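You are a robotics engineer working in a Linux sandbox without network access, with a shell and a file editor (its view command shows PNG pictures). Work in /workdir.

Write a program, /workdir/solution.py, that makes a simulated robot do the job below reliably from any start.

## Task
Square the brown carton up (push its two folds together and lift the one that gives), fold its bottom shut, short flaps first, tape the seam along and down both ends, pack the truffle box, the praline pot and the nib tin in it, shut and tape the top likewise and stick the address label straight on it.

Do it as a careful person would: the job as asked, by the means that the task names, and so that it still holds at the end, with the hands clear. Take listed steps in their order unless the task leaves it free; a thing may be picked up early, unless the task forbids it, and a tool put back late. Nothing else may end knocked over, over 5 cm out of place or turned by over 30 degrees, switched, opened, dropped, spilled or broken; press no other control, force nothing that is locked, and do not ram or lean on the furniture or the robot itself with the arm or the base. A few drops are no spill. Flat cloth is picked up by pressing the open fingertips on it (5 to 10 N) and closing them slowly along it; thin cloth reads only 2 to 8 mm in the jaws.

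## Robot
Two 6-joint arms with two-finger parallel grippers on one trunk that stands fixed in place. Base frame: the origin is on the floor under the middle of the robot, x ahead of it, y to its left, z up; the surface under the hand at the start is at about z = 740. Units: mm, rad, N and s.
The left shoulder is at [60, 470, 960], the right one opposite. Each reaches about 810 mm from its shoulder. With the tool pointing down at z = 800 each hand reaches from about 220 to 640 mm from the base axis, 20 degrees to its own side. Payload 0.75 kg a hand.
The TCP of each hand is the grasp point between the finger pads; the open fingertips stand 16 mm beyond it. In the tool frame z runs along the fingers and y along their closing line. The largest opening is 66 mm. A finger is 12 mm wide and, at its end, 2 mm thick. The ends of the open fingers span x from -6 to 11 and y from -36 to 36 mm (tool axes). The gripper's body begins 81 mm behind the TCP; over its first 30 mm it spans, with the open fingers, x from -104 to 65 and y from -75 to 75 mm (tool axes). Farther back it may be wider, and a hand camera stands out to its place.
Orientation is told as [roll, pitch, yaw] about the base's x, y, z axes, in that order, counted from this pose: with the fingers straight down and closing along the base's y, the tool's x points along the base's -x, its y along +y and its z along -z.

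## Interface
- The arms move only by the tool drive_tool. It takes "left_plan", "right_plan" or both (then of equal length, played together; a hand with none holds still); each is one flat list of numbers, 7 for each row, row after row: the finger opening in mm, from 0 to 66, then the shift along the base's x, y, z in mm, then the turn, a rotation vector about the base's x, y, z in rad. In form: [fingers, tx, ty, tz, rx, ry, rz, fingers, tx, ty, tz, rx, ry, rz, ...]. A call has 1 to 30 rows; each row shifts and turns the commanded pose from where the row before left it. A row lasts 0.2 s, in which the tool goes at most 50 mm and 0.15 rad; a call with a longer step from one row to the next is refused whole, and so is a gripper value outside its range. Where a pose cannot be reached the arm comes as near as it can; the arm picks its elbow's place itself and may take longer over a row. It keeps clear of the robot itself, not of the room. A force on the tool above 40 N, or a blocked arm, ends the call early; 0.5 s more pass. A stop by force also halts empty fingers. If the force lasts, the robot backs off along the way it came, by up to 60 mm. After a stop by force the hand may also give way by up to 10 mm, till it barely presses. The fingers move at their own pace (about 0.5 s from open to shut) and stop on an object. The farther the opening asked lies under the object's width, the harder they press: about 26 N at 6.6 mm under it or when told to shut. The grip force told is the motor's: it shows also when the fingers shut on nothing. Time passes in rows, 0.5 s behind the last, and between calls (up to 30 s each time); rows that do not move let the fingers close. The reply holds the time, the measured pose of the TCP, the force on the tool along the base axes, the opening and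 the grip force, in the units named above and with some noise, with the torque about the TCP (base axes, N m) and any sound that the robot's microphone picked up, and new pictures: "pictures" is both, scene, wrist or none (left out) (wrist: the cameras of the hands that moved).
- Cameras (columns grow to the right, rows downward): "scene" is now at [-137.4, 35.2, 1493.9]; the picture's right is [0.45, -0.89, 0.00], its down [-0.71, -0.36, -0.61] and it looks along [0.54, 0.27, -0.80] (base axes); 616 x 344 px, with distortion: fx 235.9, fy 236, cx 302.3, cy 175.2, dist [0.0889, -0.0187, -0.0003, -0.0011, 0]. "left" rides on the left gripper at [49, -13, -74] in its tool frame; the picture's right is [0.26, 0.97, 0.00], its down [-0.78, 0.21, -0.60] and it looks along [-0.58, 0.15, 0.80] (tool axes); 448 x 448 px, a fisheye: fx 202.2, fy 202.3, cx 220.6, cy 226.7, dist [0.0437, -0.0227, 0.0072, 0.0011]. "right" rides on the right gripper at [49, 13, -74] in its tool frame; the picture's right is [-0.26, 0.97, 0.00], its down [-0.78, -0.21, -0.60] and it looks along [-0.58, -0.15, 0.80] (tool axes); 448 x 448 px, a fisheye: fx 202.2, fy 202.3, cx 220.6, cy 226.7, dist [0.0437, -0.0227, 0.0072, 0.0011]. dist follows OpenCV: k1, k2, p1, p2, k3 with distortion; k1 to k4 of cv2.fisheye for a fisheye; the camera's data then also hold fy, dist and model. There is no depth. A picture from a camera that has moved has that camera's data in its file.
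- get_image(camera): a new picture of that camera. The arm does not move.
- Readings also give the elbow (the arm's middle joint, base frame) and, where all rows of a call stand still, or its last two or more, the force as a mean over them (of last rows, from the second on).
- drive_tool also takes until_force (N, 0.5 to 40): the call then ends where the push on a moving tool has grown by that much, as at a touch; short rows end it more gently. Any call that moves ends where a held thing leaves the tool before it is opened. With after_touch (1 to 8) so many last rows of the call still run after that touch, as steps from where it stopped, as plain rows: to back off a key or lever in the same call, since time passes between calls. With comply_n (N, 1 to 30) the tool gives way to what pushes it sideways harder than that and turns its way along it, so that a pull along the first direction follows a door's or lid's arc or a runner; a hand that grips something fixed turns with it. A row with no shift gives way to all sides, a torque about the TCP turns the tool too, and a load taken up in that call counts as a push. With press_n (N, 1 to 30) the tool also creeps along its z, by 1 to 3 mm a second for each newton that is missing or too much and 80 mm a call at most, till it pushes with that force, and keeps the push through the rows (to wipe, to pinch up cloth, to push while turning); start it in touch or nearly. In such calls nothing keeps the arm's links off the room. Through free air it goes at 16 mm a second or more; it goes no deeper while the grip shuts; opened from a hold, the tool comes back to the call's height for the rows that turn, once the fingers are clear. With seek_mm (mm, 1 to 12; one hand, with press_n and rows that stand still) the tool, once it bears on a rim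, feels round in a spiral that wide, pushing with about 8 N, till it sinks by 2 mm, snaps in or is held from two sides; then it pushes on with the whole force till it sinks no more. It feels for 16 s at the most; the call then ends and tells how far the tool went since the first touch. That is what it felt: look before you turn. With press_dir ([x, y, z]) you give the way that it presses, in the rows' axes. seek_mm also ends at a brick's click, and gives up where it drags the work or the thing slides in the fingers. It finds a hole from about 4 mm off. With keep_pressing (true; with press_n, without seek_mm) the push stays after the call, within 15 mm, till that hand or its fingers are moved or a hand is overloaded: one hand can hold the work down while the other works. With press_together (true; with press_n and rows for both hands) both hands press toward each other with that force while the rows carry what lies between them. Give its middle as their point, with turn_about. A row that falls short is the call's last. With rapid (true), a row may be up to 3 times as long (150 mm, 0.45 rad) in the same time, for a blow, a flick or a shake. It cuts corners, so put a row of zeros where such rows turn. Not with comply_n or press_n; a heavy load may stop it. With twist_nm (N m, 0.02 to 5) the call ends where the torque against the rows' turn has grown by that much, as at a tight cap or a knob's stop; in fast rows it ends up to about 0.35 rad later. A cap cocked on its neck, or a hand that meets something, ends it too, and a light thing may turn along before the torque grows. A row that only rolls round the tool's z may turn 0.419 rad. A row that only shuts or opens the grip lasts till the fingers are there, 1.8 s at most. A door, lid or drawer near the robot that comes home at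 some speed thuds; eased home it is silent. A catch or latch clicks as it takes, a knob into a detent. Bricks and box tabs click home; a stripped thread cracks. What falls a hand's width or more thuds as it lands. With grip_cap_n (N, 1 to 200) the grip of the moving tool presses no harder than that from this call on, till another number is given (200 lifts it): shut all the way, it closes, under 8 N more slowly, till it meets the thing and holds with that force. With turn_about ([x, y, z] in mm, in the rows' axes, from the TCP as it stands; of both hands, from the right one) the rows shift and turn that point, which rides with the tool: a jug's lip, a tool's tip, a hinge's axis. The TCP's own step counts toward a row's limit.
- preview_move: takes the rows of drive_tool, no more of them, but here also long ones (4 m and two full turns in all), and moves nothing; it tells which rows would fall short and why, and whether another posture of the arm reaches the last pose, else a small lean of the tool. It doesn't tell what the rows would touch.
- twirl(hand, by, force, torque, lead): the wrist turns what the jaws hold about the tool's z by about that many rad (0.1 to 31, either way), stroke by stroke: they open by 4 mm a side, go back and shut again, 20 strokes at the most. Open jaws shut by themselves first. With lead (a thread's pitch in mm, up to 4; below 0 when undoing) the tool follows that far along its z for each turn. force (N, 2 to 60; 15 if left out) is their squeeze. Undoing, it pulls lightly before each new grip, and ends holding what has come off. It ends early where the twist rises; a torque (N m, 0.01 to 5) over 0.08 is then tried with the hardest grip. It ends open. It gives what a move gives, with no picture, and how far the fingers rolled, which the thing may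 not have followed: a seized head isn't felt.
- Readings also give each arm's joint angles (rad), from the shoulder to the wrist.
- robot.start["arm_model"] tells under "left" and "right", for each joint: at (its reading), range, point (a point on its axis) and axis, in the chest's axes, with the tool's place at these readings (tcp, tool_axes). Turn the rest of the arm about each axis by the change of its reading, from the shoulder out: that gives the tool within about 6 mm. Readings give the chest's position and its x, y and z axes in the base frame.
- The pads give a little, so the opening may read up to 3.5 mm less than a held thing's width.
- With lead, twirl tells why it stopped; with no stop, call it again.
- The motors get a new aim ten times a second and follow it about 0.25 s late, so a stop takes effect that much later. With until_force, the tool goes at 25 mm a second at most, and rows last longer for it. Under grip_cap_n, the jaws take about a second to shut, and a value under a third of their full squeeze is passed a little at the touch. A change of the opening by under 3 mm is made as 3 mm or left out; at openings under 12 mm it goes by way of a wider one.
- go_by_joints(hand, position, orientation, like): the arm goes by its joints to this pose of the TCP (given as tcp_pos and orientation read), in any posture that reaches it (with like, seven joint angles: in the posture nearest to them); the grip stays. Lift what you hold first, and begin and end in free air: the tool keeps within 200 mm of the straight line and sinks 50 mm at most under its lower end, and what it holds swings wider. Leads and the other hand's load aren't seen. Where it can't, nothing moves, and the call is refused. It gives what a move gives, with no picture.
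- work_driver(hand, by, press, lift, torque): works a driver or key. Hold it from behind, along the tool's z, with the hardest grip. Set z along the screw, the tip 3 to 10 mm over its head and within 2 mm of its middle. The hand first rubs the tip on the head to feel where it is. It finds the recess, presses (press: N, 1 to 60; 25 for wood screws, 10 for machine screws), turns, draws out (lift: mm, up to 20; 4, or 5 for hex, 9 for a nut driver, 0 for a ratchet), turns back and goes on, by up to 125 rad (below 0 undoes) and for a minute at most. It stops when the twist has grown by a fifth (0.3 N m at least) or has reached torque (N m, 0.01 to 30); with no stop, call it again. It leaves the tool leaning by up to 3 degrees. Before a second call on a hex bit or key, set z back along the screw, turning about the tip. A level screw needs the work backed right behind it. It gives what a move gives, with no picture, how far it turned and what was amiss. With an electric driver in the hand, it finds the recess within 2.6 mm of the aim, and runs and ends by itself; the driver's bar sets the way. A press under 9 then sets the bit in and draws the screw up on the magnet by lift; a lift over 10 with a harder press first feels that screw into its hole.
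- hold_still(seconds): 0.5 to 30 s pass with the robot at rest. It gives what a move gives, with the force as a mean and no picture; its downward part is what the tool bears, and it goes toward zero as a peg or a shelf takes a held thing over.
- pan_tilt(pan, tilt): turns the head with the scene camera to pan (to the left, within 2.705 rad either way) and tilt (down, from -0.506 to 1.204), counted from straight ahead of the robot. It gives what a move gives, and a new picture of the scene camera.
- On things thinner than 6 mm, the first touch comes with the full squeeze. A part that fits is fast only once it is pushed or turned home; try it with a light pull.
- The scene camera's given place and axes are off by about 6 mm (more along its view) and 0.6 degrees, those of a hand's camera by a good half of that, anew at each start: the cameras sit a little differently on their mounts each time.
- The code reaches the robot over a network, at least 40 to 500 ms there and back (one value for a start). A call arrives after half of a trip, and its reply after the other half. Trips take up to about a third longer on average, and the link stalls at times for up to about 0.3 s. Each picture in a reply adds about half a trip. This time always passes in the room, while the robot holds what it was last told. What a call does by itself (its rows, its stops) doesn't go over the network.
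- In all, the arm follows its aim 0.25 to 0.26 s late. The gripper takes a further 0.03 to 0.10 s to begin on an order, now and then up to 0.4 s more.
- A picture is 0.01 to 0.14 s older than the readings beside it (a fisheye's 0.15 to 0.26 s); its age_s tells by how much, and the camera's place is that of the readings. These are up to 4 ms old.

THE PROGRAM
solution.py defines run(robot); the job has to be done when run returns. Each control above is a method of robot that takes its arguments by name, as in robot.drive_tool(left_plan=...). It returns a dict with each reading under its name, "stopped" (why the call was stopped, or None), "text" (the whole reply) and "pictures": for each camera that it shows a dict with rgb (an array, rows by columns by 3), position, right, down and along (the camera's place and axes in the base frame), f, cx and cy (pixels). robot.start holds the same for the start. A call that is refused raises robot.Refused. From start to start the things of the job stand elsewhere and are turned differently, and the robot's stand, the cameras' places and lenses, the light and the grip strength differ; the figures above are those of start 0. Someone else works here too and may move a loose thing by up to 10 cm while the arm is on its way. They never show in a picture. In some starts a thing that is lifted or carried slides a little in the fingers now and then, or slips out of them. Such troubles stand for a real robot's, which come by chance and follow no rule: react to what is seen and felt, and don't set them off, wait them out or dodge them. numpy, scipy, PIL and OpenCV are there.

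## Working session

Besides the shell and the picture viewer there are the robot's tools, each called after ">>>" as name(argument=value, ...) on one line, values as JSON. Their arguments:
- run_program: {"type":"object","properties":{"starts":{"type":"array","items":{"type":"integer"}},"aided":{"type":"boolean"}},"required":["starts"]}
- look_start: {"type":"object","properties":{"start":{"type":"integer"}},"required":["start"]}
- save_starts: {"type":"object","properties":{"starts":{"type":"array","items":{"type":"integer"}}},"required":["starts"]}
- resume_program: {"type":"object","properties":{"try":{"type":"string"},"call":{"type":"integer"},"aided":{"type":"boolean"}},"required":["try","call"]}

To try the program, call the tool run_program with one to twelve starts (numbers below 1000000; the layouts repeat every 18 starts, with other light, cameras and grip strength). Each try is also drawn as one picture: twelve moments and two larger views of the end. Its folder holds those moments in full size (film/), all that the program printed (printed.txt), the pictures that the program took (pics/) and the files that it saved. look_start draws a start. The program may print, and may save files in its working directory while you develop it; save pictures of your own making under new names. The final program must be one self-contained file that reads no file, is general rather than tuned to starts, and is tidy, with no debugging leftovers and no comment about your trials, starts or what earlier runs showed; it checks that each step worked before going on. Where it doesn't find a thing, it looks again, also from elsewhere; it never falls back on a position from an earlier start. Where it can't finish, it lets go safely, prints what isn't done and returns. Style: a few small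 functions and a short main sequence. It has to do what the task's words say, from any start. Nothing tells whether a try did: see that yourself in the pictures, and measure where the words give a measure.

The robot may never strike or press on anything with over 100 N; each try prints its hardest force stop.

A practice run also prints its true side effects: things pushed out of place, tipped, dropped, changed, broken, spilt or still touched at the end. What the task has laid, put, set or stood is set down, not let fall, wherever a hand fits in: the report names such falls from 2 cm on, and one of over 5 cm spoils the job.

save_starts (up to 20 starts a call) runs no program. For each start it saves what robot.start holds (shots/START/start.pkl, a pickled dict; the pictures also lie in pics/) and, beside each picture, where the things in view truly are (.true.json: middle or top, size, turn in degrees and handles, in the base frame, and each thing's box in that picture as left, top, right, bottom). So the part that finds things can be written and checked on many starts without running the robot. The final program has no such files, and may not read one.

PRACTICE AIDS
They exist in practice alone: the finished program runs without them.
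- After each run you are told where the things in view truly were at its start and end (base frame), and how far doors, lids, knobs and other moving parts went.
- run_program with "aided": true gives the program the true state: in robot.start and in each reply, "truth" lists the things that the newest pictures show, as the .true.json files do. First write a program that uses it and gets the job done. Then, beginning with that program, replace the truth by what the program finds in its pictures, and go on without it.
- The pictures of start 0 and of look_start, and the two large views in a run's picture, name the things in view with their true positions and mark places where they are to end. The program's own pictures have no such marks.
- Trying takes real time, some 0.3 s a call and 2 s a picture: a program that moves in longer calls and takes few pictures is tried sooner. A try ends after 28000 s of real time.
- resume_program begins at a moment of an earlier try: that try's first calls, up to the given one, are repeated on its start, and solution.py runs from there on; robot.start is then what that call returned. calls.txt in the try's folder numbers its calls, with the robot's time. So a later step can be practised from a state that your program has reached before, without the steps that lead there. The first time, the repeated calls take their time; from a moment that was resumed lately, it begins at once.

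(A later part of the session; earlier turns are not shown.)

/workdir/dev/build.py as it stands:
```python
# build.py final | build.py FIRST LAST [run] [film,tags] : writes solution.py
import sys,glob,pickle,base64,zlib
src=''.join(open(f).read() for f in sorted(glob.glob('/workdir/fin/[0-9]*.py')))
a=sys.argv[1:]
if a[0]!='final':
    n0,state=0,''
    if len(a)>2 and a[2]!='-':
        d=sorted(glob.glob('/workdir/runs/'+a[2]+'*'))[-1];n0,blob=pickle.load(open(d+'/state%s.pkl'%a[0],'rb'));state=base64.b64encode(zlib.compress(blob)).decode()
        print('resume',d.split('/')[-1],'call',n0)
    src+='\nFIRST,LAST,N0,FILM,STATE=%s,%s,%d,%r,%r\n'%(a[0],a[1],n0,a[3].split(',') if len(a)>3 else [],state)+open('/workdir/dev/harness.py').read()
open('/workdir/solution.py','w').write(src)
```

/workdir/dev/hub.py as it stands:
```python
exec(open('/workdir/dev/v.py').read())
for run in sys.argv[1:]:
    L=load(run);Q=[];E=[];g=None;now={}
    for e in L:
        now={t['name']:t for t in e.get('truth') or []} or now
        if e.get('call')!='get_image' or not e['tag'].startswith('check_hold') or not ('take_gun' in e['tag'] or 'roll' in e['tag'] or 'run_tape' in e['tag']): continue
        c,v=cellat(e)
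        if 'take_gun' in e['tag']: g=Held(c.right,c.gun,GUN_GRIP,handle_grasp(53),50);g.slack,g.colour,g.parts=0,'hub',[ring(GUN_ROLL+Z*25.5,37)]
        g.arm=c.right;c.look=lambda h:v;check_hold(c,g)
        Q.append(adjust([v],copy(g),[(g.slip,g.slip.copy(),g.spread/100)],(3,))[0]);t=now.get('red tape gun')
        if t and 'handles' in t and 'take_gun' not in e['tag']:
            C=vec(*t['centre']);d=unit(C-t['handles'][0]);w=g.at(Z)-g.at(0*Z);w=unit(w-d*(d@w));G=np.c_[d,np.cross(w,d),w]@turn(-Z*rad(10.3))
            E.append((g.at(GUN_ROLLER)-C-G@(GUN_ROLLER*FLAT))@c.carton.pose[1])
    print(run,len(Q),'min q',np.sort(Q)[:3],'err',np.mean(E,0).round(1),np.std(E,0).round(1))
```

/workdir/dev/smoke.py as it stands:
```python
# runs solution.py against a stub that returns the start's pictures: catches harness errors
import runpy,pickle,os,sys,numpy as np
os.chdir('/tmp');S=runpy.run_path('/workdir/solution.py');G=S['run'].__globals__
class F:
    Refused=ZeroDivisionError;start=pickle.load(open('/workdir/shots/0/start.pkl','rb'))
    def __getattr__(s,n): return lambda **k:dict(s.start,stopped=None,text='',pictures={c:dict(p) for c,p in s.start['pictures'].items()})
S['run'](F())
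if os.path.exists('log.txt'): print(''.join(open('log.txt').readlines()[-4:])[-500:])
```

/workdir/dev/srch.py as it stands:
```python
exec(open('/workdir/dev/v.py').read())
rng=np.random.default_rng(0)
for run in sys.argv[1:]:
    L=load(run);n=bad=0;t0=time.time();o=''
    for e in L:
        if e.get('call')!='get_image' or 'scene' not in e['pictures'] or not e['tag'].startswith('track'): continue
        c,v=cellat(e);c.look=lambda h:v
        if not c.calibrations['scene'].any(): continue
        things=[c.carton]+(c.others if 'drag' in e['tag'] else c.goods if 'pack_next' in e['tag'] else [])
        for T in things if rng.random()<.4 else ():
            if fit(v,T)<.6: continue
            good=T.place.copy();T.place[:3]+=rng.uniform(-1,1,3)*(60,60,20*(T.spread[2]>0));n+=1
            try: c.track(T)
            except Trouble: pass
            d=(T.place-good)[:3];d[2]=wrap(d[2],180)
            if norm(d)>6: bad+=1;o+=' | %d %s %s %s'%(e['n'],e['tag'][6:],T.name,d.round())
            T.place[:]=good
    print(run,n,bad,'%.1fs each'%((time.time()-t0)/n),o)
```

```bash
cd /workdir; cat dev/stubs.py | head -50; cat dev/redo.py
```

```text
WIDTH.update(pick_up=22)
def hp(cell,held,obstacles,f=handover_place):
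    p=f(cell,held,obstacles);out.append('H%s r%.0f'%(p.astype(int),packing_grasp(cell,held.thing,p,obstacles)[1]));return p
if os.environ.get('H'): handover_place=hp
def check_hold(cell,held): pass
def is_taped(*a): return True
class NoView:
    def shows(s,c,p): return np.ones(1)*(c!='white')
Cell.look=lambda c,*a:NoView()
def fit(*a): return 1
WIDTH.update(set_down=22)
pu=pick_up
def pick_up(c,th,*a):
    c.busy=th;h=pu(c,th,*a)
    if os.environ.get('V'): out.append('%s %s t%.0f a%.0f'%(h.arm.hand[0],th.place.round(),np.degrees(np.arccos(-h.R[2,2])),h.grip[0]))
    return h
tl=take_label
def take_label(c):
    s=tl(c);out.append('skew %d'%s);return s
# redo.py run step : dry-runs one step from a saved state (with that start's calibration), prints the tightest margins
import sys;RUN,STEP=sys.argv[1].split(','),int(sys.argv[2]);sys.argv[1:]=[]
exec(open('/workdir/dev/dry2.py').read().split('for k in [int(x)')[0])
for run in RUN:
  for dp in eval(os.environ.get('DP','[(0,0,0)]')):
    f=Fake();f.start=dict(START);c=Cell(f);N=[0,0];W={};out=[]
    d=pickle.loads(pickle.load(open(glob.glob('/workdir/runs/'+run)[0]+'/state%d.pkl'%STEP,'rb'))[1]);T={t.name:t for t in(c.carton,*c.others)};c.calibrations=d['cal'];c.__dict__.update(d['cell'])
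    for n,v in zip(d['names'],d['things']): T[n].__dict__.update(v)
    c.goods=[g for g in c.goods if g.name in d['names']]
    for a,v in zip(c.arms,d['arms']): a.__dict__.update(v);setq(c,a,a.aim)
    c.carton.place[:3]+=dp;p0=c.carton.place[:3].round();step=STEPS[STEP][1]
    try: step(c)
    except Exception: out.append(traceback.format_exc()[-300:])
    print(run[4:],p0,*out,*['%s=%.0f(%s)'%(n,v,t) for n,(v,t) in W.items() if v<float(os.environ.get('M',8)) and 'jump' not in n])
```

```bash
cd /workdir; sed -i 's/def check_hold(cell,held): pass/def check_hold(cell,held): return True/' dev/stubs.py; M=25 python3 dev/redo.py 078_start15,078_start5,078_start8,078_start11,077_start4,077_start9,076_start6,077_start7 6 | cut -c1-330
```

```text
start15 [ 400. -145.  126.] Llim=13(turn_over:266q4) Ldeck=16(turn_over:267) Rlim=13(turn_over:264q2)
start5 [ 397. -155.  123.] Llim=18(turn_over:266q4) Ldeck=16(turn_over:267) Rlim=14(turn_over:267q2)
start8 [ 404. -148.  129.] Llim=22(turn_over:266q4) Ldeck=16(turn_over:269) Rlim=5(turn_over:264q2)
start11 [ 405. -135.  127.] Llim=22(turn_over:266q4) Ldeck=16(turn_over:267) Rlim=10(turn_over:264q2)
start4 [ 408. -150.  125.] Ldeck=16(turn_over:267) Rlim=12(turn_over:264q2) Rgun=22(turn_over:267)
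start9 [ 407. -151.  127.] Llim=18(turn_over:266q4) Ldeck=16(turn_over:267) Rlim=8(turn_over:264q2)
start6 [ 406. -142.  126.] Llim=24(turn_over:266q4) Ldeck=16(turn_over:267) Rlim=11(turn_over:264q2)
start7 [ 413. -150.  127.] Llim=19(turn_over:266q4) Ldeck=16(turn_over:267) Rlim=2(turn_over:264q2)
```

```bash
cd /workdir
python3 dev/build.py 0 12 - ; python3 dev/smoke.py; timeout 550 python3 dev/dry2.py 0 10 12 17 | cut -c1-300
```

```text
Trouble with squaring the carton up: the flat carton does not slide into place.
Trouble with squaring the carton up: the flat carton does not slide into place.
Trouble with squaring the carton up: the flat carton does not slide into place.
Trouble with squaring the carton up: the flat carton does not slide into place.
Not done: squaring the carton up, standing it bottom up, folding the bottom, taping the bottom, turning it over, packing the truffle box, packing the praline pot, packing the nib tin, folding the top, taping the top, sticking the label on.
214 travel<park R[284,-84,1080] e[-36,346,20] F[0,2,0] w66.0 
215 stand_back<attempt L[297,175,1094] e[0,0,0] F[1,0,0] w66.0 
216 travel<park L[297,175,1094] e[-23,-255,34] F[1,0,0] w66.0 
== end call 216 cpu 65

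0 Rjump=6(stand_on_end:154) Ljump=7(run_tape:189) Rq5=8(set_down:230) Ljump=2(run_tape:189) skew 5 
10 Rjump=6(stand_on_end:154) Ljump=7(run_tape:189) Rq5=8(set_down:230) Ljump=2(run_tape:189) skew 5 
12 Rjump=7(stand_on_end:154) Ljump=7(run_tape:189) Rq5=8(set_down:230) Ljump=2(run_tape:189) skew 5 
17 Rjump=8(stand_on_end:154) Ljump=7(run_tape:189) Rq5=8(set_down:230) Ljump=2(run_tape:189) skew 5 
```

>>> run_program(starts=[15,5,10,12,17,1], aided=true)

```text
start 15: the program ran to its end; ended at 569 s after 250 calls; force stops 1, the hardest at 40 N; side effects: order gun on the floor; picture: runs/079_start15/film.png
truly, at the start (base frame, mm): brown carton middle [430.0, -105.0, 742.0], turned -90.0 degrees; truffle box middle [485.0, 156.0, 757.0], turned 97.0 degrees; brown carton inside top [388.0, -105.0, 818.0], turned -90.0 degrees; praline pot middle [336.0, 164.0, 773.0], turned -71.0 degrees; nib tin middle [350.0, 289.0, 776.0], turned 134.0 degrees; address label middle [565.0, 150.0, 815.0], turned -90.0 degrees; brown carton left bottom flap middle [348.0, -70.0, 748.0], turned to 0.0 degrees (shut 90.0, open 0.0); brown carton front bottom flap middle [344.0, -105.0, 742.0], turned to 0.0 degrees (shut 90.0, open 0.0); brown carton left wall middle [430.0, -70.0, 748.0], turned to 2.0 degrees (shut 90.0, open 0.0); brown carton back bottom flap middle [344.0, -255.0, 751.0], turned to 0.0 degrees (shut 90.0, open 0.0); label feeder middle [591.0, 150.0, 777.0], turned -90.0 degrees; brown carton left top flap middle [512.0, -70.0, 748.0], turned to 0.0 degrees (shut 90.0, open 0.0); brown carton back wall middle [430.0, -255.0, 751.0], turned to 178.0 degrees (shut 90.0, open 0.0); brown carton front top flap middle [516.0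, -105.0, 742.0], turned to 0.0 degrees (shut 90.0, open 0.0); brown carton back top flap middle [516.0, -255.0, 751.0], turned to 0.0 degrees (shut 90.0, open 0.0)
truly, at the end (base frame, mm): brown carton middle [400.0, -247.0, 864.0], turned -45.0 degrees; truffle box middle [485.0, 156.0, 757.0], turned 97.0 degrees; brown carton inside top [455.0, -193.0, 906.0], turned -45.0 degrees; praline pot middle [336.0, 164.0, 773.0], turned -71.0 degrees; nib tin middle [350.0, 289.0, 776.0], turned 134.0 degrees; address label middle [565.0, 150.0, 815.0], turned -90.0 degrees; brown carton front bottom flap middle [427.0, -220.0, 912.0], turned to 90.3 degrees (shut 90.0, open 0.0); brown carton left bottom flap middle [403.0, -140.0, 908.0], turned to 90.1 degrees (shut 90.0, open 0.0); brown carton back bottom flap middle [482.0, -165.0, 912.0], turned to 90.3 degrees (shut 90.0, open 0.0); brown carton front top flap middle [401.0, -247.0, 778.0], turned to 0.9 degrees (shut 90.0, open 0.0); brown carton left wall middle [376.0, -113.0, 864.0], turned to 90.2 degrees (shut 90.0, open 0.0); brown carton back wall middle [509.0, -138.0, 864.0], turned to 89.8 degrees (shut 90.0, open 0.0); brown carton left top flap middle [376.0, -113.0, 782.0], turned to -0.1 degrees (shut 90.0, open 0.0)
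truly, parts that move: brown carton left bottom flap turns from 90 (shut) to 0 (open) degrees: 0 at the start, 0 to 146.3 on the way, 90.1 at the end; brown carton front bottom flap turns from 90 (shut) to 0 (open) degrees: 0 at the start, 0 to 90.3 on the way, 90.3 at the end; brown carton left wall turns from 90 (shut) to 0 (open) degrees: 2 at the start, 2 to 135 on the way, 90.2 at the end; brown carton back bottom flap turns from 90 (shut) to 0 (open) degrees: 0 at the start, -0.4 to 90.3 on the way, 90.3 at the end; brown carton left top flap turns from 90 (shut) to 0 (open) degrees: 0 at the start, -0.1 to 0 on the way, -0.1 at the end; brown carton back wall turns from 90 (shut) to 0 (open) degrees: 178 at the start, 45 to 178 on the way, 89.8 at the end; brown carton front top flap turns from 90 (shut) to 0 (open) degrees: 0 at the start, -0.7 to 4.2 on the way, 0.9 at the end; brown carton back top flap turns from 90 (shut) to 0 (open) degrees: 0 at the start, -1.8 to 1.5 on the way, 1 at the end
Trouble with taping the bottom: the right arm cannot reach its aim.
Trouble with taping the bottom: the tape gun is not to be seen as it should be.
Trouble with taping the bottom: the tape gun is not to be seen as it should be.
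Trouble with taping the bottom: the tape gun is not to be seen as it should be.
Not done: taping the bottom, turning it over, packing the truffle box, packing the praline pot, packing the nib tin, folding the top, taping the top, sticking the label on.

start 5: the program ran to its end; ended at 420 s after 178 calls; force stops 0; side effects: none; picture: runs/079_start5/film.png
truly, at the start (base frame, mm): brown carton middle [507.0, -53.0, 742.0], turned -90.0 degrees; truffle box middle [505.0, 219.0, 757.0], turned 112.0 degrees; brown carton inside top [465.0, -53.0, 818.0], turned -90.0 degrees; praline pot middle [396.0, 134.0, 773.0], turned 70.0 degrees; nib tin middle [405.0, 275.0, 776.0], turned -57.0 degrees; address label middle [680.0, 173.0, 815.0], turned -54.0 degrees; brown carton left bottom flap middle [425.0, -18.0, 748.0], turned to 0.0 degrees (shut 90.0, open 0.0); brown carton front bottom flap middle [421.0, -54.0, 742.0], turned to 0.0 degrees (shut 90.0, open 0.0); brown carton back bottom flap middle [422.0, -203.0, 751.0], turned to 0.0 degrees (shut 90.0, open 0.0); brown carton left wall middle [507.0, -18.0, 748.0], turned to 2.0 degrees (shut 90.0, open 0.0); brown carton back wall middle [508.0, -203.0, 751.0], turned to 178.0 degrees (shut 90.0, open 0.0); label feeder middle [701.0, 188.0, 777.0], turned -54.0 degrees; brown carton left top flap middle [589.0, -17.0, 748.0], turned to 0.0 degrees (shut 90.0, open 0.0); brown carton front top flap middle [594.0, -52.0, 742.0], turned to 0.0 degrees (shut 90.0, open 0.0); brown carton back top flap middle [594.0, -202.0, 751.0], turned to 0.0 degrees (shut 90.0, open 0.0)
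truly, at the end (base frame, mm): truffle box middle [505.0, 219.0, 757.0], turned 112.0 degrees; praline pot middle [396.0, 134.0, 773.0], turned 70.0 degrees; nib tin middle [405.0, 275.0, 776.0], turned -57.0 degrees; address label middle [680.0, 173.0, 815.0], turned -54.0 degrees; red tape gun middle [621.0, -461.0, 769.0], turned -6.0 degrees
truly, parts that move: brown carton left bottom flap turns from 90 (shut) to 0 (open) degrees: 0 at the start, -0.4 to 26.5 on the way, 8.3 at the end; brown carton front bottom flap turns from 90 (shut) to 0 (open) degrees: 0 at the start, -3.4 to 0 on the way, -3.3 at the end; brown carton back bottom flap turns from 90 (shut) to 0 (open) degrees: 0 at the start, -2.3 to 0 on the way, -1.3 at the end; brown carton left wall turns from 90 (shut) to 0 (open) degrees: 2 at the start, 2 to 132.3 on the way, 50.9 at the end; brown carton back wall turns from 90 (shut) to 0 (open) degrees: 178 at the start, 47.8 to 178 on the way, 129.1 at the end; brown carton left top flap turns from 90 (shut) to 0 (open) degrees: 0 at the start, 0 to 0.4 on the way, 0.4 at the end; brown carton front top flap turns from 90 (shut) to 0 (open) degrees: 0 at the start, -1.5 to 3.2 on the way, 0.4 at the end; brown carton back top flap turns from 90 (shut) to 0 (open) degrees: 0 at the start, -0.6 to 4.4 on the way, 1.6 at the end
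Trouble with folding the bottom: the carton is not to be seen as it should be.
Trouble with folding the bottom: the left arm cannot reach its aim.
Trouble with folding the bottom: the left arm cannot reach its aim.
Trouble with folding the bottom: the left arm cannot reach its aim.
Not done: folding the bottom, taping the bottom, turning it over, packing the truffle box, packing the praline pot, packing the nib tin, folding the top, taping the top, sticking the label on.

start 10: the program ran to its end; ended at 1213 s after 601 calls; force stops 0; side effects: none; picture: runs/079_start10/film.png
truly, at the start (base frame, mm): truffle box middle [444.0, 230.0, 757.0], turned 160.0 degrees; brown carton inside top [388.0, -105.0, 818.0], turned -90.0 degrees; praline pot middle [481.0, 63.0, 773.0], turned 4.0 degrees; nib tin middle [381.0, 107.0, 776.0], turned -17.0 degrees; address label middle [565.0, 150.0, 815.0], turned -90.0 degrees; brown carton left bottom flap middle [348.0, -70.0, 748.0], turned to 0.0 degrees (shut 90.0, open 0.0); brown carton front bottom flap middle [344.0, -105.0, 742.0], turned to 0.0 degrees (shut 90.0, open 0.0); brown carton left wall middle [430.0, -70.0, 748.0], turned to 2.0 degrees (shut 90.0, open 0.0); brown carton back bottom flap middle [344.0, -255.0, 751.0], turned to 0.0 degrees (shut 90.0, open 0.0); label feeder middle [591.0, 150.0, 777.0], turned -90.0 degrees; brown carton left top flap middle [512.0, -70.0, 748.0], turned to 0.0 degrees (shut 90.0, open 0.0); brown carton back wall middle [430.0, -255.0, 751.0], turned to 178.0 degrees (shut 90.0, open 0.0); brown carton front top flap middle [516.0, -105.0, 742.0], turned to 0.0 degrees (shut 90.0, open 0.0); brown carton back top flap middle [516.0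, -255.0, 751.0], turned to 0.0 degrees (shut 90.0, open 0.0)
truly, at the end (base frame, mm): brown carton middle [458.0, -123.0, 790.0], turned -57.0 degrees; address label middle [422.0, -152.0, 840.0], turned -146.0 degrees; brown carton right top flap middle [434.0, -229.0, 834.0], turned to 89.9 degrees (shut 90.0, open 0.0); brown carton back top flap middle [364.0, -189.0, 838.0], turned to 90.2 degrees (shut 90.0, open 0.0); red tape gun middle [453.0, -510.0, 769.0], turned 10.0 degrees; brown carton right wall middle [456.0, -260.0, 790.0], turned to 88.3 degrees (shut 90.0, open 0.0); brown carton back wall middle [332.0, -210.0, 790.0], turned to 91.7 degrees (shut 90.0, open 0.0); brown carton front top flap middle [426.0, -144.0, 838.0], turned to 90.2 degrees (shut 90.0, open 0.0); brown carton left top flap middle [356.0, -104.0, 834.0], turned to 89.9 degrees (shut 90.0, open 0.0)
truly, parts that move: brown carton left bottom flap turns from 90 (shut) to 0 (open) degrees: 0 at the start, 0 to 147.5 on the way, 89.7 at the end; brown carton front bottom flap turns from 90 (shut) to 0 (open) degrees: 0 at the start, 0 to 90.3 on the way, 90 at the end; brown carton left wall turns from 90 (shut) to 0 (open) degrees: 2 at the start, 2 to 135 on the way, 88.3 at the end; brown carton back bottom flap turns from 90 (shut) to 0 (open) degrees: 0 at the start, 0 to 90.3 on the way, 90 at the end; brown carton left top flap turns from 90 (shut) to 0 (open) degrees: 0 at the start, -0.9 to 99.8 on the way, 89.9 at the end; brown carton back wall turns from 90 (shut) to 0 (open) degrees: 178 at the start, 45 to 178 on the way, 91.7 at the end; brown carton front top flap turns from 90 (shut) to 0 (open) degrees: 0 at the start, -0.6 to 90.3 on the way, 90.2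 at the end; brown carton back top flap turns from 90 (shut) to 0 (open) degrees: 0 at the start, -1.9 to 90.4 on the way, 90.2 at the end

start 12: the program ran to its end; ended at 1288 s after 631 calls; force stops 0; side effects: none; picture: runs/079_start12/film.png
truly, at the start (base frame, mm): brown carton middle [436.0, -35.0, 742.0], turned -93.0 degrees; truffle box middle [446.0, 242.0, 757.0], turned 88.0 degrees; brown carton inside top [394.0, -33.0, 818.0], turned -93.0 degrees; praline pot middle [361.0, 165.0, 773.0], turned -37.0 degrees; nib tin middle [335.0, 306.0, 776.0], turned -50.0 degrees; address label middle [615.0, 200.0, 815.0], turned -90.0 degrees; brown carton front bottom flap middle [350.0, -31.0, 742.0], turned to 0.0 degrees (shut 90.0, open 0.0); brown carton left bottom flap middle [355.0, 4.0, 748.0], turned to 0.0 degrees (shut 90.0, open 0.0); brown carton back bottom flap middle [342.0, -180.0, 751.0], turned to 0.0 degrees (shut 90.0, open 0.0); brown carton left wall middle [438.0, 0.0, 748.0], turned to 2.0 degrees (shut 90.0, open 0.0); brown carton back wall middle [428.0, -185.0, 751.0], turned to 178.0 degrees (shut 90.0, open 0.0); brown carton front top flap middle [522.0, -39.0, 742.0], turned to 0.0 degrees (shut 90.0, open 0.0); brown carton left top flap middle [520.0, -4.0, 748.0], turned to 0.0 degrees (shut 90.0, open 0.0); brown carton back top flap middle [515.0, -189.0, 751.0], turned to 0.0 degrees (shut 90.0, open 0.0); label feeder middle [641.0, 200.0, 777.0], turned -90.0 degrees
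truly, at the end (base frame, mm): brown carton middle [451.0, -111.0, 790.0], turned -56.0 degrees; address label middle [409.0, -134.0, 840.0], turned -147.0 degrees; brown carton right top flap middle [429.0, -218.0, 834.0], turned to 89.9 degrees (shut 90.0, open 0.0); brown carton back top flap middle [358.0, -180.0, 838.0], turned to 90.2 degrees (shut 90.0, open 0.0); brown carton right wall middle [451.0, -248.0, 790.0], turned to 87.9 degrees (shut 90.0, open 0.0); brown carton back wall middle [327.0, -201.0, 790.0], turned to 92.1 degrees (shut 90.0, open 0.0); red tape gun middle [504.0, -462.0, 769.0], turned 11.0 degrees; brown carton front top flap middle [419.0, -132.0, 838.0], turned to 90.2 degrees (shut 90.0, open 0.0); brown carton left top flap middle [349.0, -94.0, 834.0], turned to 89.9 degrees (shut 90.0, open 0.0)
truly, parts that move: brown carton front bottom flap turns from 90 (shut) to 0 (open) degrees: 0 at the start, 0 to 90.3 on the way, 90 at the end; brown carton left bottom flap turns from 90 (shut) to 0 (open) degrees: 0 at the start, 0 to 146.7 on the way, 89.7 at the end; brown carton back bottom flap turns from 90 (shut) to 0 (open) degrees: 0 at the start, 0 to 90.3 on the way, 90 at the end; brown carton left wall turns from 90 (shut) to 0 (open) degrees: 2 at the start, 2 to 135 on the way, 87.9 at the end; brown carton back wall turns from 90 (shut) to 0 (open) degrees: 178 at the start, 45 to 178 on the way, 92.1 at the end; brown carton front top flap turns from 90 (shut) to 0 (open) degrees: 0 at the start, -0.2 to 90.3 on the way, 90.2 at the end; brown carton left top flap turns from 90 (shut) to 0 (open) degrees: 0 at the start, -0.2 to 99.8 on the way, 89.9 at the end; brown carton back top flap turns from 90 (shut) to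 0 (open) degrees: 0 at the start, -1.6 to 90.4 on the way, 90.2 at the end
Trouble with packing the nib tin: the nib tin has slipped out.

start 17: the program ran to its end; ended at 1250 s after 607 calls; force stops 0; side effects: none; picture: runs/079_start17/film.png
truly, at the start (base frame, mm): truffle box middle [383.0, 289.0, 757.0], turned -99.0 degrees; brown carton inside top [438.0, -55.0, 818.0], turned -90.0 degrees; praline pot middle [325.0, 136.0, 773.0], turned 30.0 degrees; nib tin middle [563.0, 90.0, 776.0], turned 97.0 degrees; address label middle [615.0, 200.0, 815.0], turned -90.0 degrees; brown carton front bottom flap middle [394.0, -55.0, 742.0], turned to 0.0 degrees (shut 90.0, open 0.0); brown carton left bottom flap middle [398.0, -20.0, 748.0], turned to 0.0 degrees (shut 90.0, open 0.0); brown carton back bottom flap middle [394.0, -205.0, 751.0], turned to 0.0 degrees (shut 90.0, open 0.0); brown carton left wall middle [480.0, -20.0, 748.0], turned to 2.0 degrees (shut 90.0, open 0.0); brown carton back wall middle [480.0, -205.0, 751.0], turned to 178.0 degrees (shut 90.0, open 0.0); brown carton left top flap middle [562.0, -20.0, 748.0], turned to 0.0 degrees (shut 90.0, open 0.0); brown carton front top flap middle [566.0, -55.0, 742.0], turned to 0.0 degrees (shut 90.0, open 0.0); brown carton back top flap middle [566.0, -205.0, 751.0], turned to 0.0 degrees (shut 90.0, open 0.0); label feeder middle [641.0, 200.0, 777.0], turned -90.0 degrees
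truly, at the end (base frame, mm): brown carton middle [458.0, -123.0, 790.0], turned -56.0 degrees; address label middle [419.0, -155.0, 840.0], turned -147.0 degrees; brown carton right top flap middle [435.0, -230.0, 834.0], turned to 89.9 degrees (shut 90.0, open 0.0); brown carton back top flap middle [365.0, -192.0, 838.0], turned to 90.2 degrees (shut 90.0, open 0.0); brown carton back wall middle [333.0, -213.0, 790.0], turned to 92.2 degrees (shut 90.0, open 0.0); brown carton right wall middle [457.0, -261.0, 790.0], turned to 87.8 degrees (shut 90.0, open 0.0); red tape gun middle [504.0, -466.0, 769.0], turned 8.0 degrees; brown carton front top flap middle [426.0, -145.0, 838.0], turned to 90.2 degrees (shut 90.0, open 0.0); brown carton left top flap middle [356.0, -106.0, 834.0], turned to 89.9 degrees (shut 90.0, open 0.0)
truly, parts that move: brown carton front bottom flap turns from 90 (shut) to 0 (open) degrees: 0 at the start, 0 to 90.3 on the way, 90 at the end; brown carton left bottom flap turns from 90 (shut) to 0 (open) degrees: 0 at the start, 0 to 149.2 on the way, 89.7 at the end; brown carton back bottom flap turns from 90 (shut) to 0 (open) degrees: 0 at the start, -0.8 to 90.3 on the way, 90 at the end; brown carton left wall turns from 90 (shut) to 0 (open) degrees: 2 at the start, 2 to 135 on the way, 87.8 at the end; brown carton back wall turns from 90 (shut) to 0 (open) degrees: 178 at the start, 45 to 178 on the way, 92.2 at the end; brown carton left top flap turns from 90 (shut) to 0 (open) degrees: 0 at the start, 0 to 99.9 on the way, 89.9 at the end; brown carton front top flap turns from 90 (shut) to 0 (open) degrees: 0 at the start, 0 to 90.3 on the way, 90.2 at the end; brown carton back top flap turns from 90 (shut) to 0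 (open) degrees: 0 at the start, -0.8 to 90.4 on the way, 90.2 at the end

start 1: the program ran to its end; ended at 924 s after 412 calls; force stops 0; side effects: none; picture: runs/079_start1/film.png
truly, at the start (base frame, mm): truffle box middle [495.0, 131.0, 757.0], turned 169.0 degrees; brown carton inside top [438.0, -55.0, 818.0], turned -90.0 degrees; praline pot middle [369.0, 118.0, 773.0], turned -7.0 degrees; nib tin middle [342.0, 278.0, 776.0], turned -19.0 degrees; address label middle [615.0, 200.0, 815.0], turned -90.0 degrees; brown carton left bottom flap middle [398.0, -20.0, 748.0], turned to 0.0 degrees (shut 90.0, open 0.0); label feeder middle [641.0, 200.0, 777.0], turned -90.0 degrees; brown carton left wall middle [480.0, -20.0, 748.0], turned to 2.0 degrees (shut 90.0, open 0.0); brown carton front bottom flap middle [394.0, -55.0, 742.0], turned to 0.0 degrees (shut 90.0, open 0.0); brown carton back bottom flap middle [394.0, -205.0, 751.0], turned to 0.0 degrees (shut 90.0, open 0.0); brown carton left top flap middle [562.0, -20.0, 748.0], turned to 0.0 degrees (shut 90.0, open 0.0); brown carton back wall middle [480.0, -205.0, 751.0], turned to 178.0 degrees (shut 90.0, open 0.0); brown carton front top flap middle [566.0, -55.0, 742.0], turned to 0.0 degrees (shut 90.0, open 0.0)
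truly, at the end (base frame, mm): brown carton middle [287.0, -156.0, 864.0], turned -70.0 degrees; truffle box middle [495.0, 131.0, 757.0], turned 169.0 degrees; brown carton inside top [359.0, -130.0, 906.0], turned -70.0 degrees; praline pot middle [369.0, 118.0, 773.0], turned -7.0 degrees; nib tin middle [342.0, 278.0, 776.0], turned -19.0 degrees; address label middle [615.0, 200.0, 815.0], turned -90.0 degrees; brown carton right bottom flap middle [386.0, -200.0, 908.0], turned to 89.9 degrees (shut 90.0, open 0.0); brown carton right wall middle [398.0, -236.0, 864.0], turned to 88.5 degrees (shut 90.0, open 0.0); brown carton front bottom flap middle [323.0, -143.0, 912.0], turned to 90.2 degrees (shut 90.0, open 0.0); brown carton right top flap middle [398.0, -236.0, 782.0], turned to 0.0 degrees (shut 90.0, open 0.0); brown carton back bottom flap middle [397.0, -120.0, 912.0], turned to 90.2 degrees (shut 90.0, open 0.0); red tape gun middle [515.0, -457.0, 769.0], turned 12.0 degrees; brown carton back wall middle [433.0, -107.0, 864.0], turned to 91.5 degrees (shut 90.0, open 0.0); brown carton front top flap middle [288.0, -156.0, 778.0], turned to 1.2 degrees (shut 90.0, open 0.0); brown carton left bottom flap middle [334.0, -62.0, 908.0], turned to 89.9 degrees (shut 90.0, open 0.0); brown carton back top flap middle [434.0, -106.0, 778.0], turned to -1.2 degrees (shut 90.0, open 0.0)
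truly, parts that move: brown carton left bottom flap turns from 90 (shut) to 0 (open) degrees: 0 at the start, 0 to 147.7 on the way, 89.9 at the end; brown carton left wall turns from 90 (shut) to 0 (open) degrees: 2 at the start, 2 to 135 on the way, 88.5 at the end; brown carton front bottom flap turns from 90 (shut) to 0 (open) degrees: 0 at the start, -0.4 to 90.3 on the way, 90.2 at the end; brown carton back bottom flap turns from 90 (shut) to 0 (open) degrees: 0 at the start, -1.5 to 90.3 on the way, 90.2 at the end; brown carton left top flap turns from 90 (shut) to 0 (open) degrees: 0 at the start, 0 to 1.2 on the way, 1.2 at the end; brown carton back wall turns from 90 (shut) to 0 (open) degrees: 178 at the start, 45 to 178 on the way, 91.5 at the end; brown carton front top flap turns from 90 (shut) to 0 (open) degrees: 0 at the start, 0 to 3.2 on the way, 1.2 at the end; brown carton back top flap turns from 90 (shut) to 0 (open) degrees: 0 at the start, -1.6 to 0.9 on the way, -1.2 at the end
Trouble with taping the bottom: the right arm cannot reach its aim.
Trouble with taping the bottom: the right arm cannot reach its aim.
Trouble with taping the bottom: the right arm cannot reach its aim.
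Trouble with taping the bottom: the right arm cannot reach its aim.
Not done: taping the bottom, turning it over, packing the truffle box, packing the praline pot, packing the nib tin, folding the top, taping the top, sticking the label on.
```

```bash
cd /workdir
awk '/== step 4/{c=1} c==1' runs/079_start15/log.txt | grep -E "fit|held|>>|set_down|stand_back|park|Trouble|travel<run|line" | cut -c1-165 | head -62
```

```text
  113 fit s carton [404,-150,126,91] q 90 err [ 0.7  1.2 -0.1  2.8] z864
124 travel<park L[320,436,1054] e[0,6,-6] F[5,-2,2] w59.9 
  126 fit s carton [403,-148,127,92] q 95 err [0.1 1.4 0.4 3.9] z864
   >> stopped in row 4 (right hand): the held thing left the tool; the commanded pose is now the measured one
  136 fit s carton [405,-143,127,93] q 99 err [0.4 1.8 0.4 5. ] z864
   >> stopped in row 4 (right hand): the held thing left the tool; the commanded pose is now the measured one
  147 fit s carton [408,-143,128,93] q 96 err [1.3 2.  0.5 5.3] z864
163 travel<park L[323,432,1066] e[3,2,6] F[5,0,2] w0.0 
164 travel<park R[313,-428,1065] e[-7,2,5] F[1,0,-4] w0.0 
  165 fit s carton [409,-139,126,90] q 97 err [ 0.7  1.   0.6 -0.6] z864 flaps [52,53] bbf=52 fbf=52 lbf=87 lw=90 rbf=88
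  167 fit r tape gun [457,-513,11] q 68 err [2.9 3.1 1.4] z769
      held [100] slip [0,-1,2,-1,0,-3] roller [-436,67,-97] vs truth [3,-4,-1]
  174 fit s carton [409,-139,126,90] q 95 err [ 0.9  1.5  0.6 -0.2] z864
  177 fit s carton [410,-139,125,90] q 101 err [ 1.3  1.9  0.  -0.1] z864
178 travel<run_tape R[606,-430,1087] e[4,0,18] F[-7,2,-4] w21.9 
179 travel<run_tape R[609,-400,1047] e[1,6,16] F[-4,0,-4] w21.9 
      held [100] slip [0,-1,1,0,0,-1] roller [-164,-15,47] vs truth [-2,-2,-3]
      held [100] slip [0,-1,1,0,0,-2] roller [-163,-8,16] vs truth [-2,-2,-2]
      held [100] slip [0,-1,1,0,0,-1] roller [-149,-2,-29] vs truth [-1,-2,-2]
      held [100] slip [0,-1,1,0,0,-2] roller [-133,2,-40] vs truth [-1,-1,-1]
   >> heard: rip
      held [100] slip [-1,-1,1,0,0,-2] roller [-128,0,-41] vs truth [-1,-2,-1]
   >> heard: rip
      held [100] slip [-1,-1,3,0,0,-2] roller [-128,1,-18] vs truth [-2,-1,-2]
   >> heard: rip
      held [100] slip [-1,-1,3,0,0,-2] roller [-106,0,17] vs truth [-2,-1,-1]
      held [100] slip [0,-1,1,0,0,-2] roller [-110,3,12] vs truth [-2,-2,0]
      held [100] slip [0,-2,1,0,0,-2] roller [-103,-3,11] vs truth [-4,-1,-1]
   >> heard: rip
      held [100] slip [0,-2,1,0,0,-2] roller [-76,1,12] vs truth [-3,0,0]
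   >> heard: rip, rip
      held [100] slip [0,-3,2,0,0,-2] roller [-43,-3,12] vs truth [-4,-1,1]
   >> heard: rip, rip
      held [100] slip [0,-3,2,0,0,-1] roller [19,-1,12] vs truth [-5,-2,1]
   >> heard: rip
      held [100] slip [0,-3,2,0,0,-2] roller [69,-1,12] vs truth [-4,-2,1]
   >> heard: rip
      held [100] slip [0,-3,2,0,0,-2] roller [96,-1,12] vs truth [-2,-1,1]
      held [100] slip [0,-3,2,0,0,-2] roller [107,10,18] vs truth [-4,-1,0]
      held [100] slip [0,-3,2,0,0,-2] roller [116,-2,29] vs truth [-2,-1,3]
  File "solution.py", line 668, in play
  File "solution.py", line 25, in require
    raise Trouble(complaint)
<run_path>.Trouble: the right arm cannot reach its aim
   >> stopped in row 6 (right hand): the force on the tool passed its limit at 40 N (the readings are from after the stop); the commanded pose is now the measured on
216 travel<set_down R[269,47,1142] e[-89,198,-52] F[0,-4,-4] w21.9 
   >> heard: snap, thud
217 stand_back<attempt R[270,44,1154] e[1,-3,12] F[1,13,2] w51.8 
   >> heard: thud
218 travel<park R[319,-433,1084] e[-1,-3,24] F[4,2,3] w51.8 
219 stand_back<attempt L[433,-50,954] e[4,-9,24] F[-2,1,-5] w30.0 
220 travel<park L[322,419,1101] e[2,-11,41] F[5,-2,2] w30.0 
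  221 fit s carton [456,-191,135,90] q 93 err [ 1.7  1.5  0.  -0.2] z864
  221 fit s carton [457,-191,134,90] q 64 err [ 2.1  1.6 -0.3  0.1] z864
  221 fit s carton [457,-191,134,90] q 66 err [ 2.1  1.6 -0.3  0.1] z864
  221 fit s carton [457,-191,134,90] q 69 err [ 2.   1.7 -0.3  0.3] z864
  221 fit s carton [456,-191,135,90] q 85 err [ 1.4  1.6  0.  -0. ] z864
  221 fit s carton [456,-191,135,90] q 92 err [ 1.7  1.5  0.  -0.2] z864
  223 fit r tape gun [457,-513,11] q 0 
  224 fit s tape gun [457,-513,11] q 0 
  224 fit s tape gun [611,-266,-59] q 15 
  225 fit l tape gun [457,-513,11] q 0 
```

```bash
cd /workdir; M=15 python3 dev/redo.py 079_start15,079_start1,079_start10,079_start12,079_start17 5 | tr '\n' ' ' | sed 's/ start/\nstart/g' | cut -c1-420; echo; awk '/== step 4/{c=1} c==1' runs/079_start1/log.txt | grep -E "fit s|roller|Trouble|== step" | cut -c1-125 | head -30; sed -n 1,60p dev/dry2.py
```

```text
start15 [ 409. -139.  126.] Rlim=7(run_tape:194q3) Rreach=-4(run_tape:194)
start1 [ 413. -148.  124.] Rlim=-5(run_tape:194q3) Rreach=-2(run_tape:194)
start10 [ 404. -151.  126.] Rreach=8(run_tape:194)
start12 [ 406. -155.  127.]
start17 [ 406. -155.  126.] Rreach=15(run_tape:194) 

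== step 4 folding the bottom call 111 cpu 12
  114 fit s carton [405,-150,126,92] q 92 err [-3.4  1.9 -0.3  3.3] z864
  127 fit s carton [404,-149,127,93] q 98 err [-4.6  2.8 -0.   6.4] z864
  137 fit s carton [405,-143,126,93] q 97 err [-4.1  2.3  0.2  5.6] z864
  148 fit s carton [413,-148,126,93] q 93 err [-3.4  2.5  0.2  5.2] z864
  151 fit s carton [413,-148,126,93] q 92 err [-3.3  2.4  0.3  5.3] z864
  169 fit s carton [413,-148,124,92] q 96 err [-3.9  1.6  0.1  3.4] z864 flaps [53,53] bbf=53 fbf=52 lbf=88 lw=88 rbf=88
== step 5 taping the bottom call 169 cpu 13
      held [100] slip [0,-1,2,0,0,-2] roller [-410,-14,-100] vs truth [10,-2,-1]
  179 fit s carton [413,-148,124,92] q 92 err [-3.6  2.2  0.3  3.7] z864
  182 fit s carton [413,-147,124,92] q 100 err [-3.8  2.5 -0.4  3.6] z864
      held [100] slip [0,2,1,2,0,2] roller [-166,-24,46] vs truth [4,3,0]
      held [100] slip [0,2,1,2,0,2] roller [-163,-9,20] vs truth [4,3,-1]
      held [100] slip [0,2,1,2,0,2] roller [-150,-2,-34] vs truth [3,3,-2]
      held [100] slip [0,2,1,2,0,2] roller [-131,1,-42] vs truth [3,3,-2]
      held [100] slip [0,2,2,2,0,2] roller [-126,0,-41] vs truth [4,4,-1]
      held [100] slip [-1,2,4,2,0,2] roller [-126,0,-19] vs truth [4,3,1]
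      held [100] slip [0,2,4,2,0,3] roller [-105,1,15] vs truth [3,3,-1]
      held [100] slip [0,2,1,2,0,2] roller [-112,2,20] vs truth [2,3,0]
      held [100] slip [0,2,1,2,0,2] roller [-104,-1,12] vs truth [1,3,0]
      held [100] slip [0,2,2,1,0,2] roller [-77,0,12] vs truth [0,5,0]
      held [100] slip [0,0,2,2,0,3] roller [-50,-4,12] vs truth [0,3,1]
      held [100] slip [0,0,2,2,0,3] roller [18,-1,13] vs truth [2,2,1]
      held [100] slip [-1,-1,2,2,0,3] roller [69,0,13] vs truth [0,3,1]
      held [100] slip [-1,-1,2,2,0,3] roller [94,1,12] vs truth [1,2,1]
      held [100] slip [0,-1,1,2,0,3] roller [115,11,14] vs truth [2,1,1]
    raise Trouble(complaint)
<run_path>.Trouble: the right arm cannot reach its aim
  230 fit s carton [374,-141,108,91] q 97 err [-2.5  1.4  0.4  2.7] z864
  230 fit s carton [375,-140,107,91] q 63 err [-0.7  1.7 -0.4  2.3] z864
# dry2.py [layouts] : runs the final modules against an ideal robot; prints the tightest margins per step. env OFF=seed for joint offsets
exec(open('/workdir/dev/v.py').read())
import traceback,warnings;warnings.simplefilter('ignore')
LAY=pickle.load(open('/workdir/dev/layouts.pkl','rb'));START=pickle.load(open('/workdir/shots/0/start.pkl','rb'))
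def setq(c,a,q):
    p,R=forward(a.hand,q);c.reply[a.hand+'_tcp_pos']=p;c.reply[a.hand+'_orientation']=Rotation.from_matrix(R@DOWN.T).as_euler('xyz');c.reply[a.hand+'_joint angles']=np.insert(q,2,0)
def tag():
    f=sys._getframe(2)
    while f.f_code.co_name in('play','move','both','shift','grip','travel','park','roll','carry','come_to','push_long_flaps','hold_down'): f=f.f_back
    return '%s:%d'%(f.f_code.co_name,f.f_lineno)
def limb(a,q):
    P=chain(a.hand,q+a.calibration[6:12])[0];return np.linspace(P[2],P[4],7)
def note(k,v,t):
    if v<W.get(k,(1e9,))[0]: W[k]=(v,t)
def play(c,tracks,hold,trim,**o):
    t=tag();N[0]+=1+len(next(iter(tracks.values())))//30;N[1]+=len(next(iter(tracks.values())))+hold+2.5
    for i in range(len(next(iter(tracks.values())))):
        for a,tr in tracks.items():
            q,w,push=tr[i];h=a.hand[0].upper();note(h+'jump',-abs(q-a.aim).max()*100+25,t);a.row(q,w,push,a.bias);p,R=a.goal[:2];wr=p-R[:,2]*200;sp=norm(wr-shoulder(a.hand))
            note(h+'lim',100*margin(q),t+'q%d'%(1+np.argmin(np.minimum(q-LOWEST,HIGHEST-q))));note(h+'q5',100*q[4]-10,t);note(h+'reach',min(603-sp,sp-160),t);note(h+'deck',max(wr[0]-205,wr[2]-860),t)
            H=a.points(Aim(p,R,w))
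            for th in c.others:
                if not(th is getattr(c,'busy',0) and step not in(turn_over,fold_top)) and not(th is c.label and step is stick_label): note(h+th.name.split()[-1],distance(th,H),t)
            if step in(pack_next,stick_label) and 'set_down' not in t and 'lay_label' not in t: note(h+'carton',distance(c.carton,H),t)
        if i%2==0:
            A,B=[a.points(a.goal._replace(opening=a.opening)) for a in c.arms];LA,LB=[limb(a,a.aim) for a in c.arms];d=lambda u,v:norm(u[:,None]-v,axis=2).min()
            note('arms',min(d(A,B)-15,d(A,LB)-40,d(LA,B)-40,d(LA,LB)-70),t)
    for a in tracks: setq(c,a,a.aim);c.reply[a.hand+'_width']=a.opening if a.opening>0 else WIDTH.get(t.split(':')[0],3)
EDGE=[269,271,321,286,234,329,241,281,274,231,229,294,281,239,274,234,284,274]
WIDTH={};SKIP=set()
d0=drag_into_place
def drag_into_place(c): d0(c);c.dragged=c.carton.place[:3].copy()
Cell.play=play;Cell.track=lambda c,*a,**k:0;Cell.wait=lambda *a:0;Cell.look=lambda c,*a:[0]*len(a)
def find(c,th,*a): th.place[:3]=[v for n,v in LAY[k].items() if n.endswith(th.name.split()[-1])][0]
Cell.find=find
class Fake:
    Refused=ZeroDivisionError
    def __getattr__(s,n): return lambda **k:0
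if os.path.exists('/workdir/dev/stubs.py'): exec(open('/workdir/dev/stubs.py').read())
for k in [int(x) for x in sys.argv[1:]] or range(18):
    f=Fake();f.start=dict(START);c=Cell(f);out=[];N=[0,0]
    if os.environ.get('OFF'):
        for a in c.arms: a.calibration[6:12]=np.random.default_rng([k,int(os.environ['OFF']),HANDS[a.hand]+1]).normal(size=6)*ARM_SPREAD[6:12]
    for i,(name,step) in enumerate(STEPS):
        if step is calibrate:
            c.edge=EDGE[k]+float(os.environ.get('E',5))
            for th in c.others: c.find(th)
            continue
        if os.environ.get('SKIP') and 1<i<int(os.environ['SKIP']):
            if i>6 and c.goods: c.goods.pop()
            if i>9: c.carton.fold(WALLS,90)
            c.carton.place[:]=391,-164,124,90;c.carton.standing=True
            for w in WALLS: c.carton.flaps[w,LOWER][0]=90
            continue
        if i>int(os.environ.get('L',99)): break
        W={}
        try: step(c)
        except Exception: out.append(traceback.format_exc()[-400:]);break
        if step is square_up and os.environ.get('V'): out.append(str(c.dragged))
        if i>=int(os.environ.get('F',0)): out+=['%s=%.0f(%s)'%(n,v,t) for n,(v,t) in W.items() if v<float(os.environ.get('M',8))]
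```

```bash
cd /workdir; awk '/== step 2/{c=1} c==1' runs/079_start5/log.txt | grep -vE "^ *(File|~|raise|self|require|cell|come_to|fold_|step)" | cut -c1-140 | sed -n '20,62p'; awk '/== step 9/{c++} c==1' runs/079_start12/log.txt | grep -E "fit|held|pick_up|lift|set_down|>>|Troub" | cut -c1-130 | head -24
```

```text
89 square_up<go L[397,-14,759] e[10,9,-4] F[-4,9,2] w66.0 R[393,-346,879] e[5,-4,4] F[0,-3,-5] w66.0 
90 square_up<go L[396,-43,759] e[9,7,-3] F[-5,12,2] w66.0 R[394,-359,890] e[5,-4,4] F[0,-2,-5] w66.0 
91 square_up<go L[399,-62,759] e[12,7,-1] F[6,-6,-4] w66.0 R[394,-348,906] e[5,-4,5] F[0,-3,-4] w66.0 
92 square_up<go L[400,-82,758] e[12,8,0] F[1,2,4] w66.0 R[393,-335,911] e[4,-4,5] F[0,-2,-4] w66.0 
93 square_up<go L[401,-88,757] e[13,7,0] F[0,4,5] w66.0 R[394,-313,907] e[6,-5,4] F[-6,-4,4] w66.0 
  94 fit s carton [408,-206,91,97] q 97 err [-0.1 -0.2  0.9 -2.2] z822
95 square_up<go L[409,12,948] e[3,0,-1] F[4,-4,-3] w66.0 
96 travel<park L[321,432,1066] e[1,2,6] F[4,0,2] w66.0 
97 square_up<go R[411,-215,861] e[3,-1,4] F[-6,-4,2] w66.0 
99 square_up<go R[412,-404,948] e[1,1,5] F[0,1,-4] w66.0 
100 square_up<go R[412,-411,953] e[1,0,5] F[1,0,-5] w66.0 
  101 fit s carton [424,-175,91,86] q 99 err [-2.4  1.7  0.5 -1.5] z819
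== step 3 standing it bottom up call 101 cpu 8
102 travel<stand_on_end R[279,-180,1008] e[2,2,3] F[0,1,3] w60.0 
  103 fit s carton [424,-175,91,86] q 95 err [-2.5  2.4  0.2 -1.3] z819
104 stand_on_end<go R[272,-182,920] e[0,1,0] F[0,2,2] w60.0 
105 stand_on_end<go R[372,-182,894] e[0,-1,-2] F[-2,-4,4] w60.0 
106 stand_on_end<go R[372,-181,895] e[1,0,-1] F[-2,-3,3] w2.6 
107 stand_on_end<go R[464,-106,957] e[1,0,0] F[-10,-9,-4] w2.6 
108 stand_on_end<go R[464,-107,931] e[1,-1,-1] F[4,3,1] w2.6 
109 stand_on_end<go R[463,-107,919] e[0,-1,2] F[-1,-1,2] w2.6 
110 stand_on_end<go R[464,-107,915] e[1,-1,-2] F[4,4,2] w39.4 
111 travel<park R[319,-433,1070] e[-1,-3,10] F[5,2,4] w39.4 
  112 fit s carton [401,-149,127,92] q 98 err [-3.5  1.4  0.5  4.8] z864
== step 4 folding the bottom call 112 cpu 8
113 travel<come_to L[313,-28,990] e[2,-1,6] F[-2,5,0] w60.0 
114 travel<come_to R[491,-272,987] e[0,-1,3] F[-10,-2,-2] w59.5 
  115 fit s carton [401,-149,127,92] q 94 err [-3.5  1.3  0.6  5.1] z864
116 fold_short_flaps<fold_bottom L[317,-37,976] e[-1,1,-1] F[-3,6,0] w60.0 R[484,-260,978] e[1,0,1] F[14,2,0] w59.5 
117 fold_short_flaps<fold_bottom L[328,-54,976] e[-1,-1,-1] F[-4,8,-2] w60.0 R[476,-250,978] e[3,-5,0] F[13,1,0] w59.5 
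118 fold_short_flaps<fold_bottom L[338,-70,974] e[-2,-1,1] F[-6,9,0] w59.8 R[466,-235,974] e[4,-6,2] F[14,1,2] w59.3 
119 fold_short_flaps<fold_bottom L[350,-81,961] e[1,0,1] F[-3,7,1] w60.0 R[448,-210,961] e[-5,7,1] F[7,1,-2] w59.7 
120 fold_short_flaps<fold_bottom L[354,-89,949] e[2,-2,6] F[-3,6,4] w60.0 R[450,-209,945] e[0,3,2] F[3,0,5] w59.7 
121 fold_short_flaps<fold_bottom L[354,-89,928] e[1,-1,5] F[-2,5,8] w60.2 R[449,-210,928] e[0,1,5] F[3,-1,11] w59.3 
123 fold_short_flaps<fold_bottom L[351,-84,939] e[-2,3,-12] F[0,-1,-4] w60.2 R[447,-213,941] e[-2,-2,-10] F[3,2,-6] w59.7 
124 fold_short_flaps<fold_bottom L[338,-63,961] e[0,3,-11] F[4,-9,-3] w60.2 R[461,-234,963] e[-2,-2,-9] F[-9,-1,-2] w59.7 
125 fold_short_flaps<fold_bottom L[327,-44,975] e[2,4,-9] F[4,-9,-2] w60.0 R[473,-251,975] e[-4,-1,-9] F[-10,-2,-2] w59.5 
126 travel<park L[319,436,1055] e[-1,6,-5] F[5,0,2] w60.0 
127 travel<come_to R[342,-73,985] e[-1,0,-4] F[-2,-3,0] w59.5 
  128 fit s carton [364,-156,121,123] q 80 err [-38.4 -10.5 -54.9  41. ] z864
129 travel<come_to R[308,-79,986] e[1,-2,-3] F[0,1,3] w59.5 
  130 fit s carton [362,-156,120,124] q 83 err [-41.1  -9.8 -55.1  41.5] z864
  130 fit s carton [393,-144,176,92] q 102 err [-10.    1.7   0.5  10. ] z864
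  361 fit s carton [392,-165,123,87] q 101 err [ 2.4 -3.6  0.  -0.3] z790
  362 fit s nib tin [338,304,0] q 86 err [ 3.5 -2.2  0. ] z776
363 travel<pick_up L[340,304,878] e[2,0,1] F[0,-1,3] w65.5 
  364 fit l nib tin [341,303,0] q 79 err [ 6.3 -3.3  0. ] z776
365 pick_up<pack_next L[340,303,830] e[-1,0,-2] F[0,1,1] w65.5 
366 pick_up<pack_next L[341,303,802] e[-1,0,0] F[1,-2,2] w65.5 
367 pick_up<pack_next L[341,303,801] e[0,1,-1] F[0,-1,2] w53.4 
368 lift_clear<pack_next L[342,301,897] e[1,-1,5] F[-1,0,-5] w53.4 
      held [89] slip [1,0,1,-1,-1,-1] vs truth [7,-4,0] tilt 1
370 travel<set_down L[349,82,893] e[-1,2,-4] F[-3,7,-1] w53.4 
      held [90] slip [1,-1,1,-1,-1,-1] vs truth [5,-3,0] tilt 0
372 set_down<pack_next L[349,80,847] e[-1,0,-1] F[0,-2,2] w53.4 
373 set_down<pack_next L[350,80,825] e[0,0,0] F[0,-2,1] w53.4 
374 set_down<pack_next L[350,82,809] e[0,2,-1] F[0,0,1] w53.4 
375 set_down<pack_next L[350,80,802] e[0,0,-1] F[-2,2,1] w53.4 
376 set_down<pack_next L[350,80,802] e[0,0,-1] F[0,2,2] w66.1 
377 set_down<pack_next L[350,79,899] e[0,-1,1] F[1,-1,-4] w66.1 
  379 fit s nib tin [350,82,0] q 81 err [ 3.8 -2.2  0. ] z776
380 travel<pick_up R[348,85,880] e[-1,3,3] F[-2,-2,2] w66.1 
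  381 fit r nib tin [351,81,0] q 80 err [0.6 6.9 0. ] z776
382 pick_up<pack_next R[348,82,830] e[-2,1,-2] F[1,1,3] w66.1 
383 pick_up<pack_next R[350,81,801] e[-1,0,-1] F[-1,0,2] w66.1 
384 pick_up<pack_next R[351,80,798] e[0,-1,-4] F[0,0,2] w36.2 
385 lift_clear<pack_next R[352,79,887] e[1,-2,-5] F[1,0,-4] w0.9 
```

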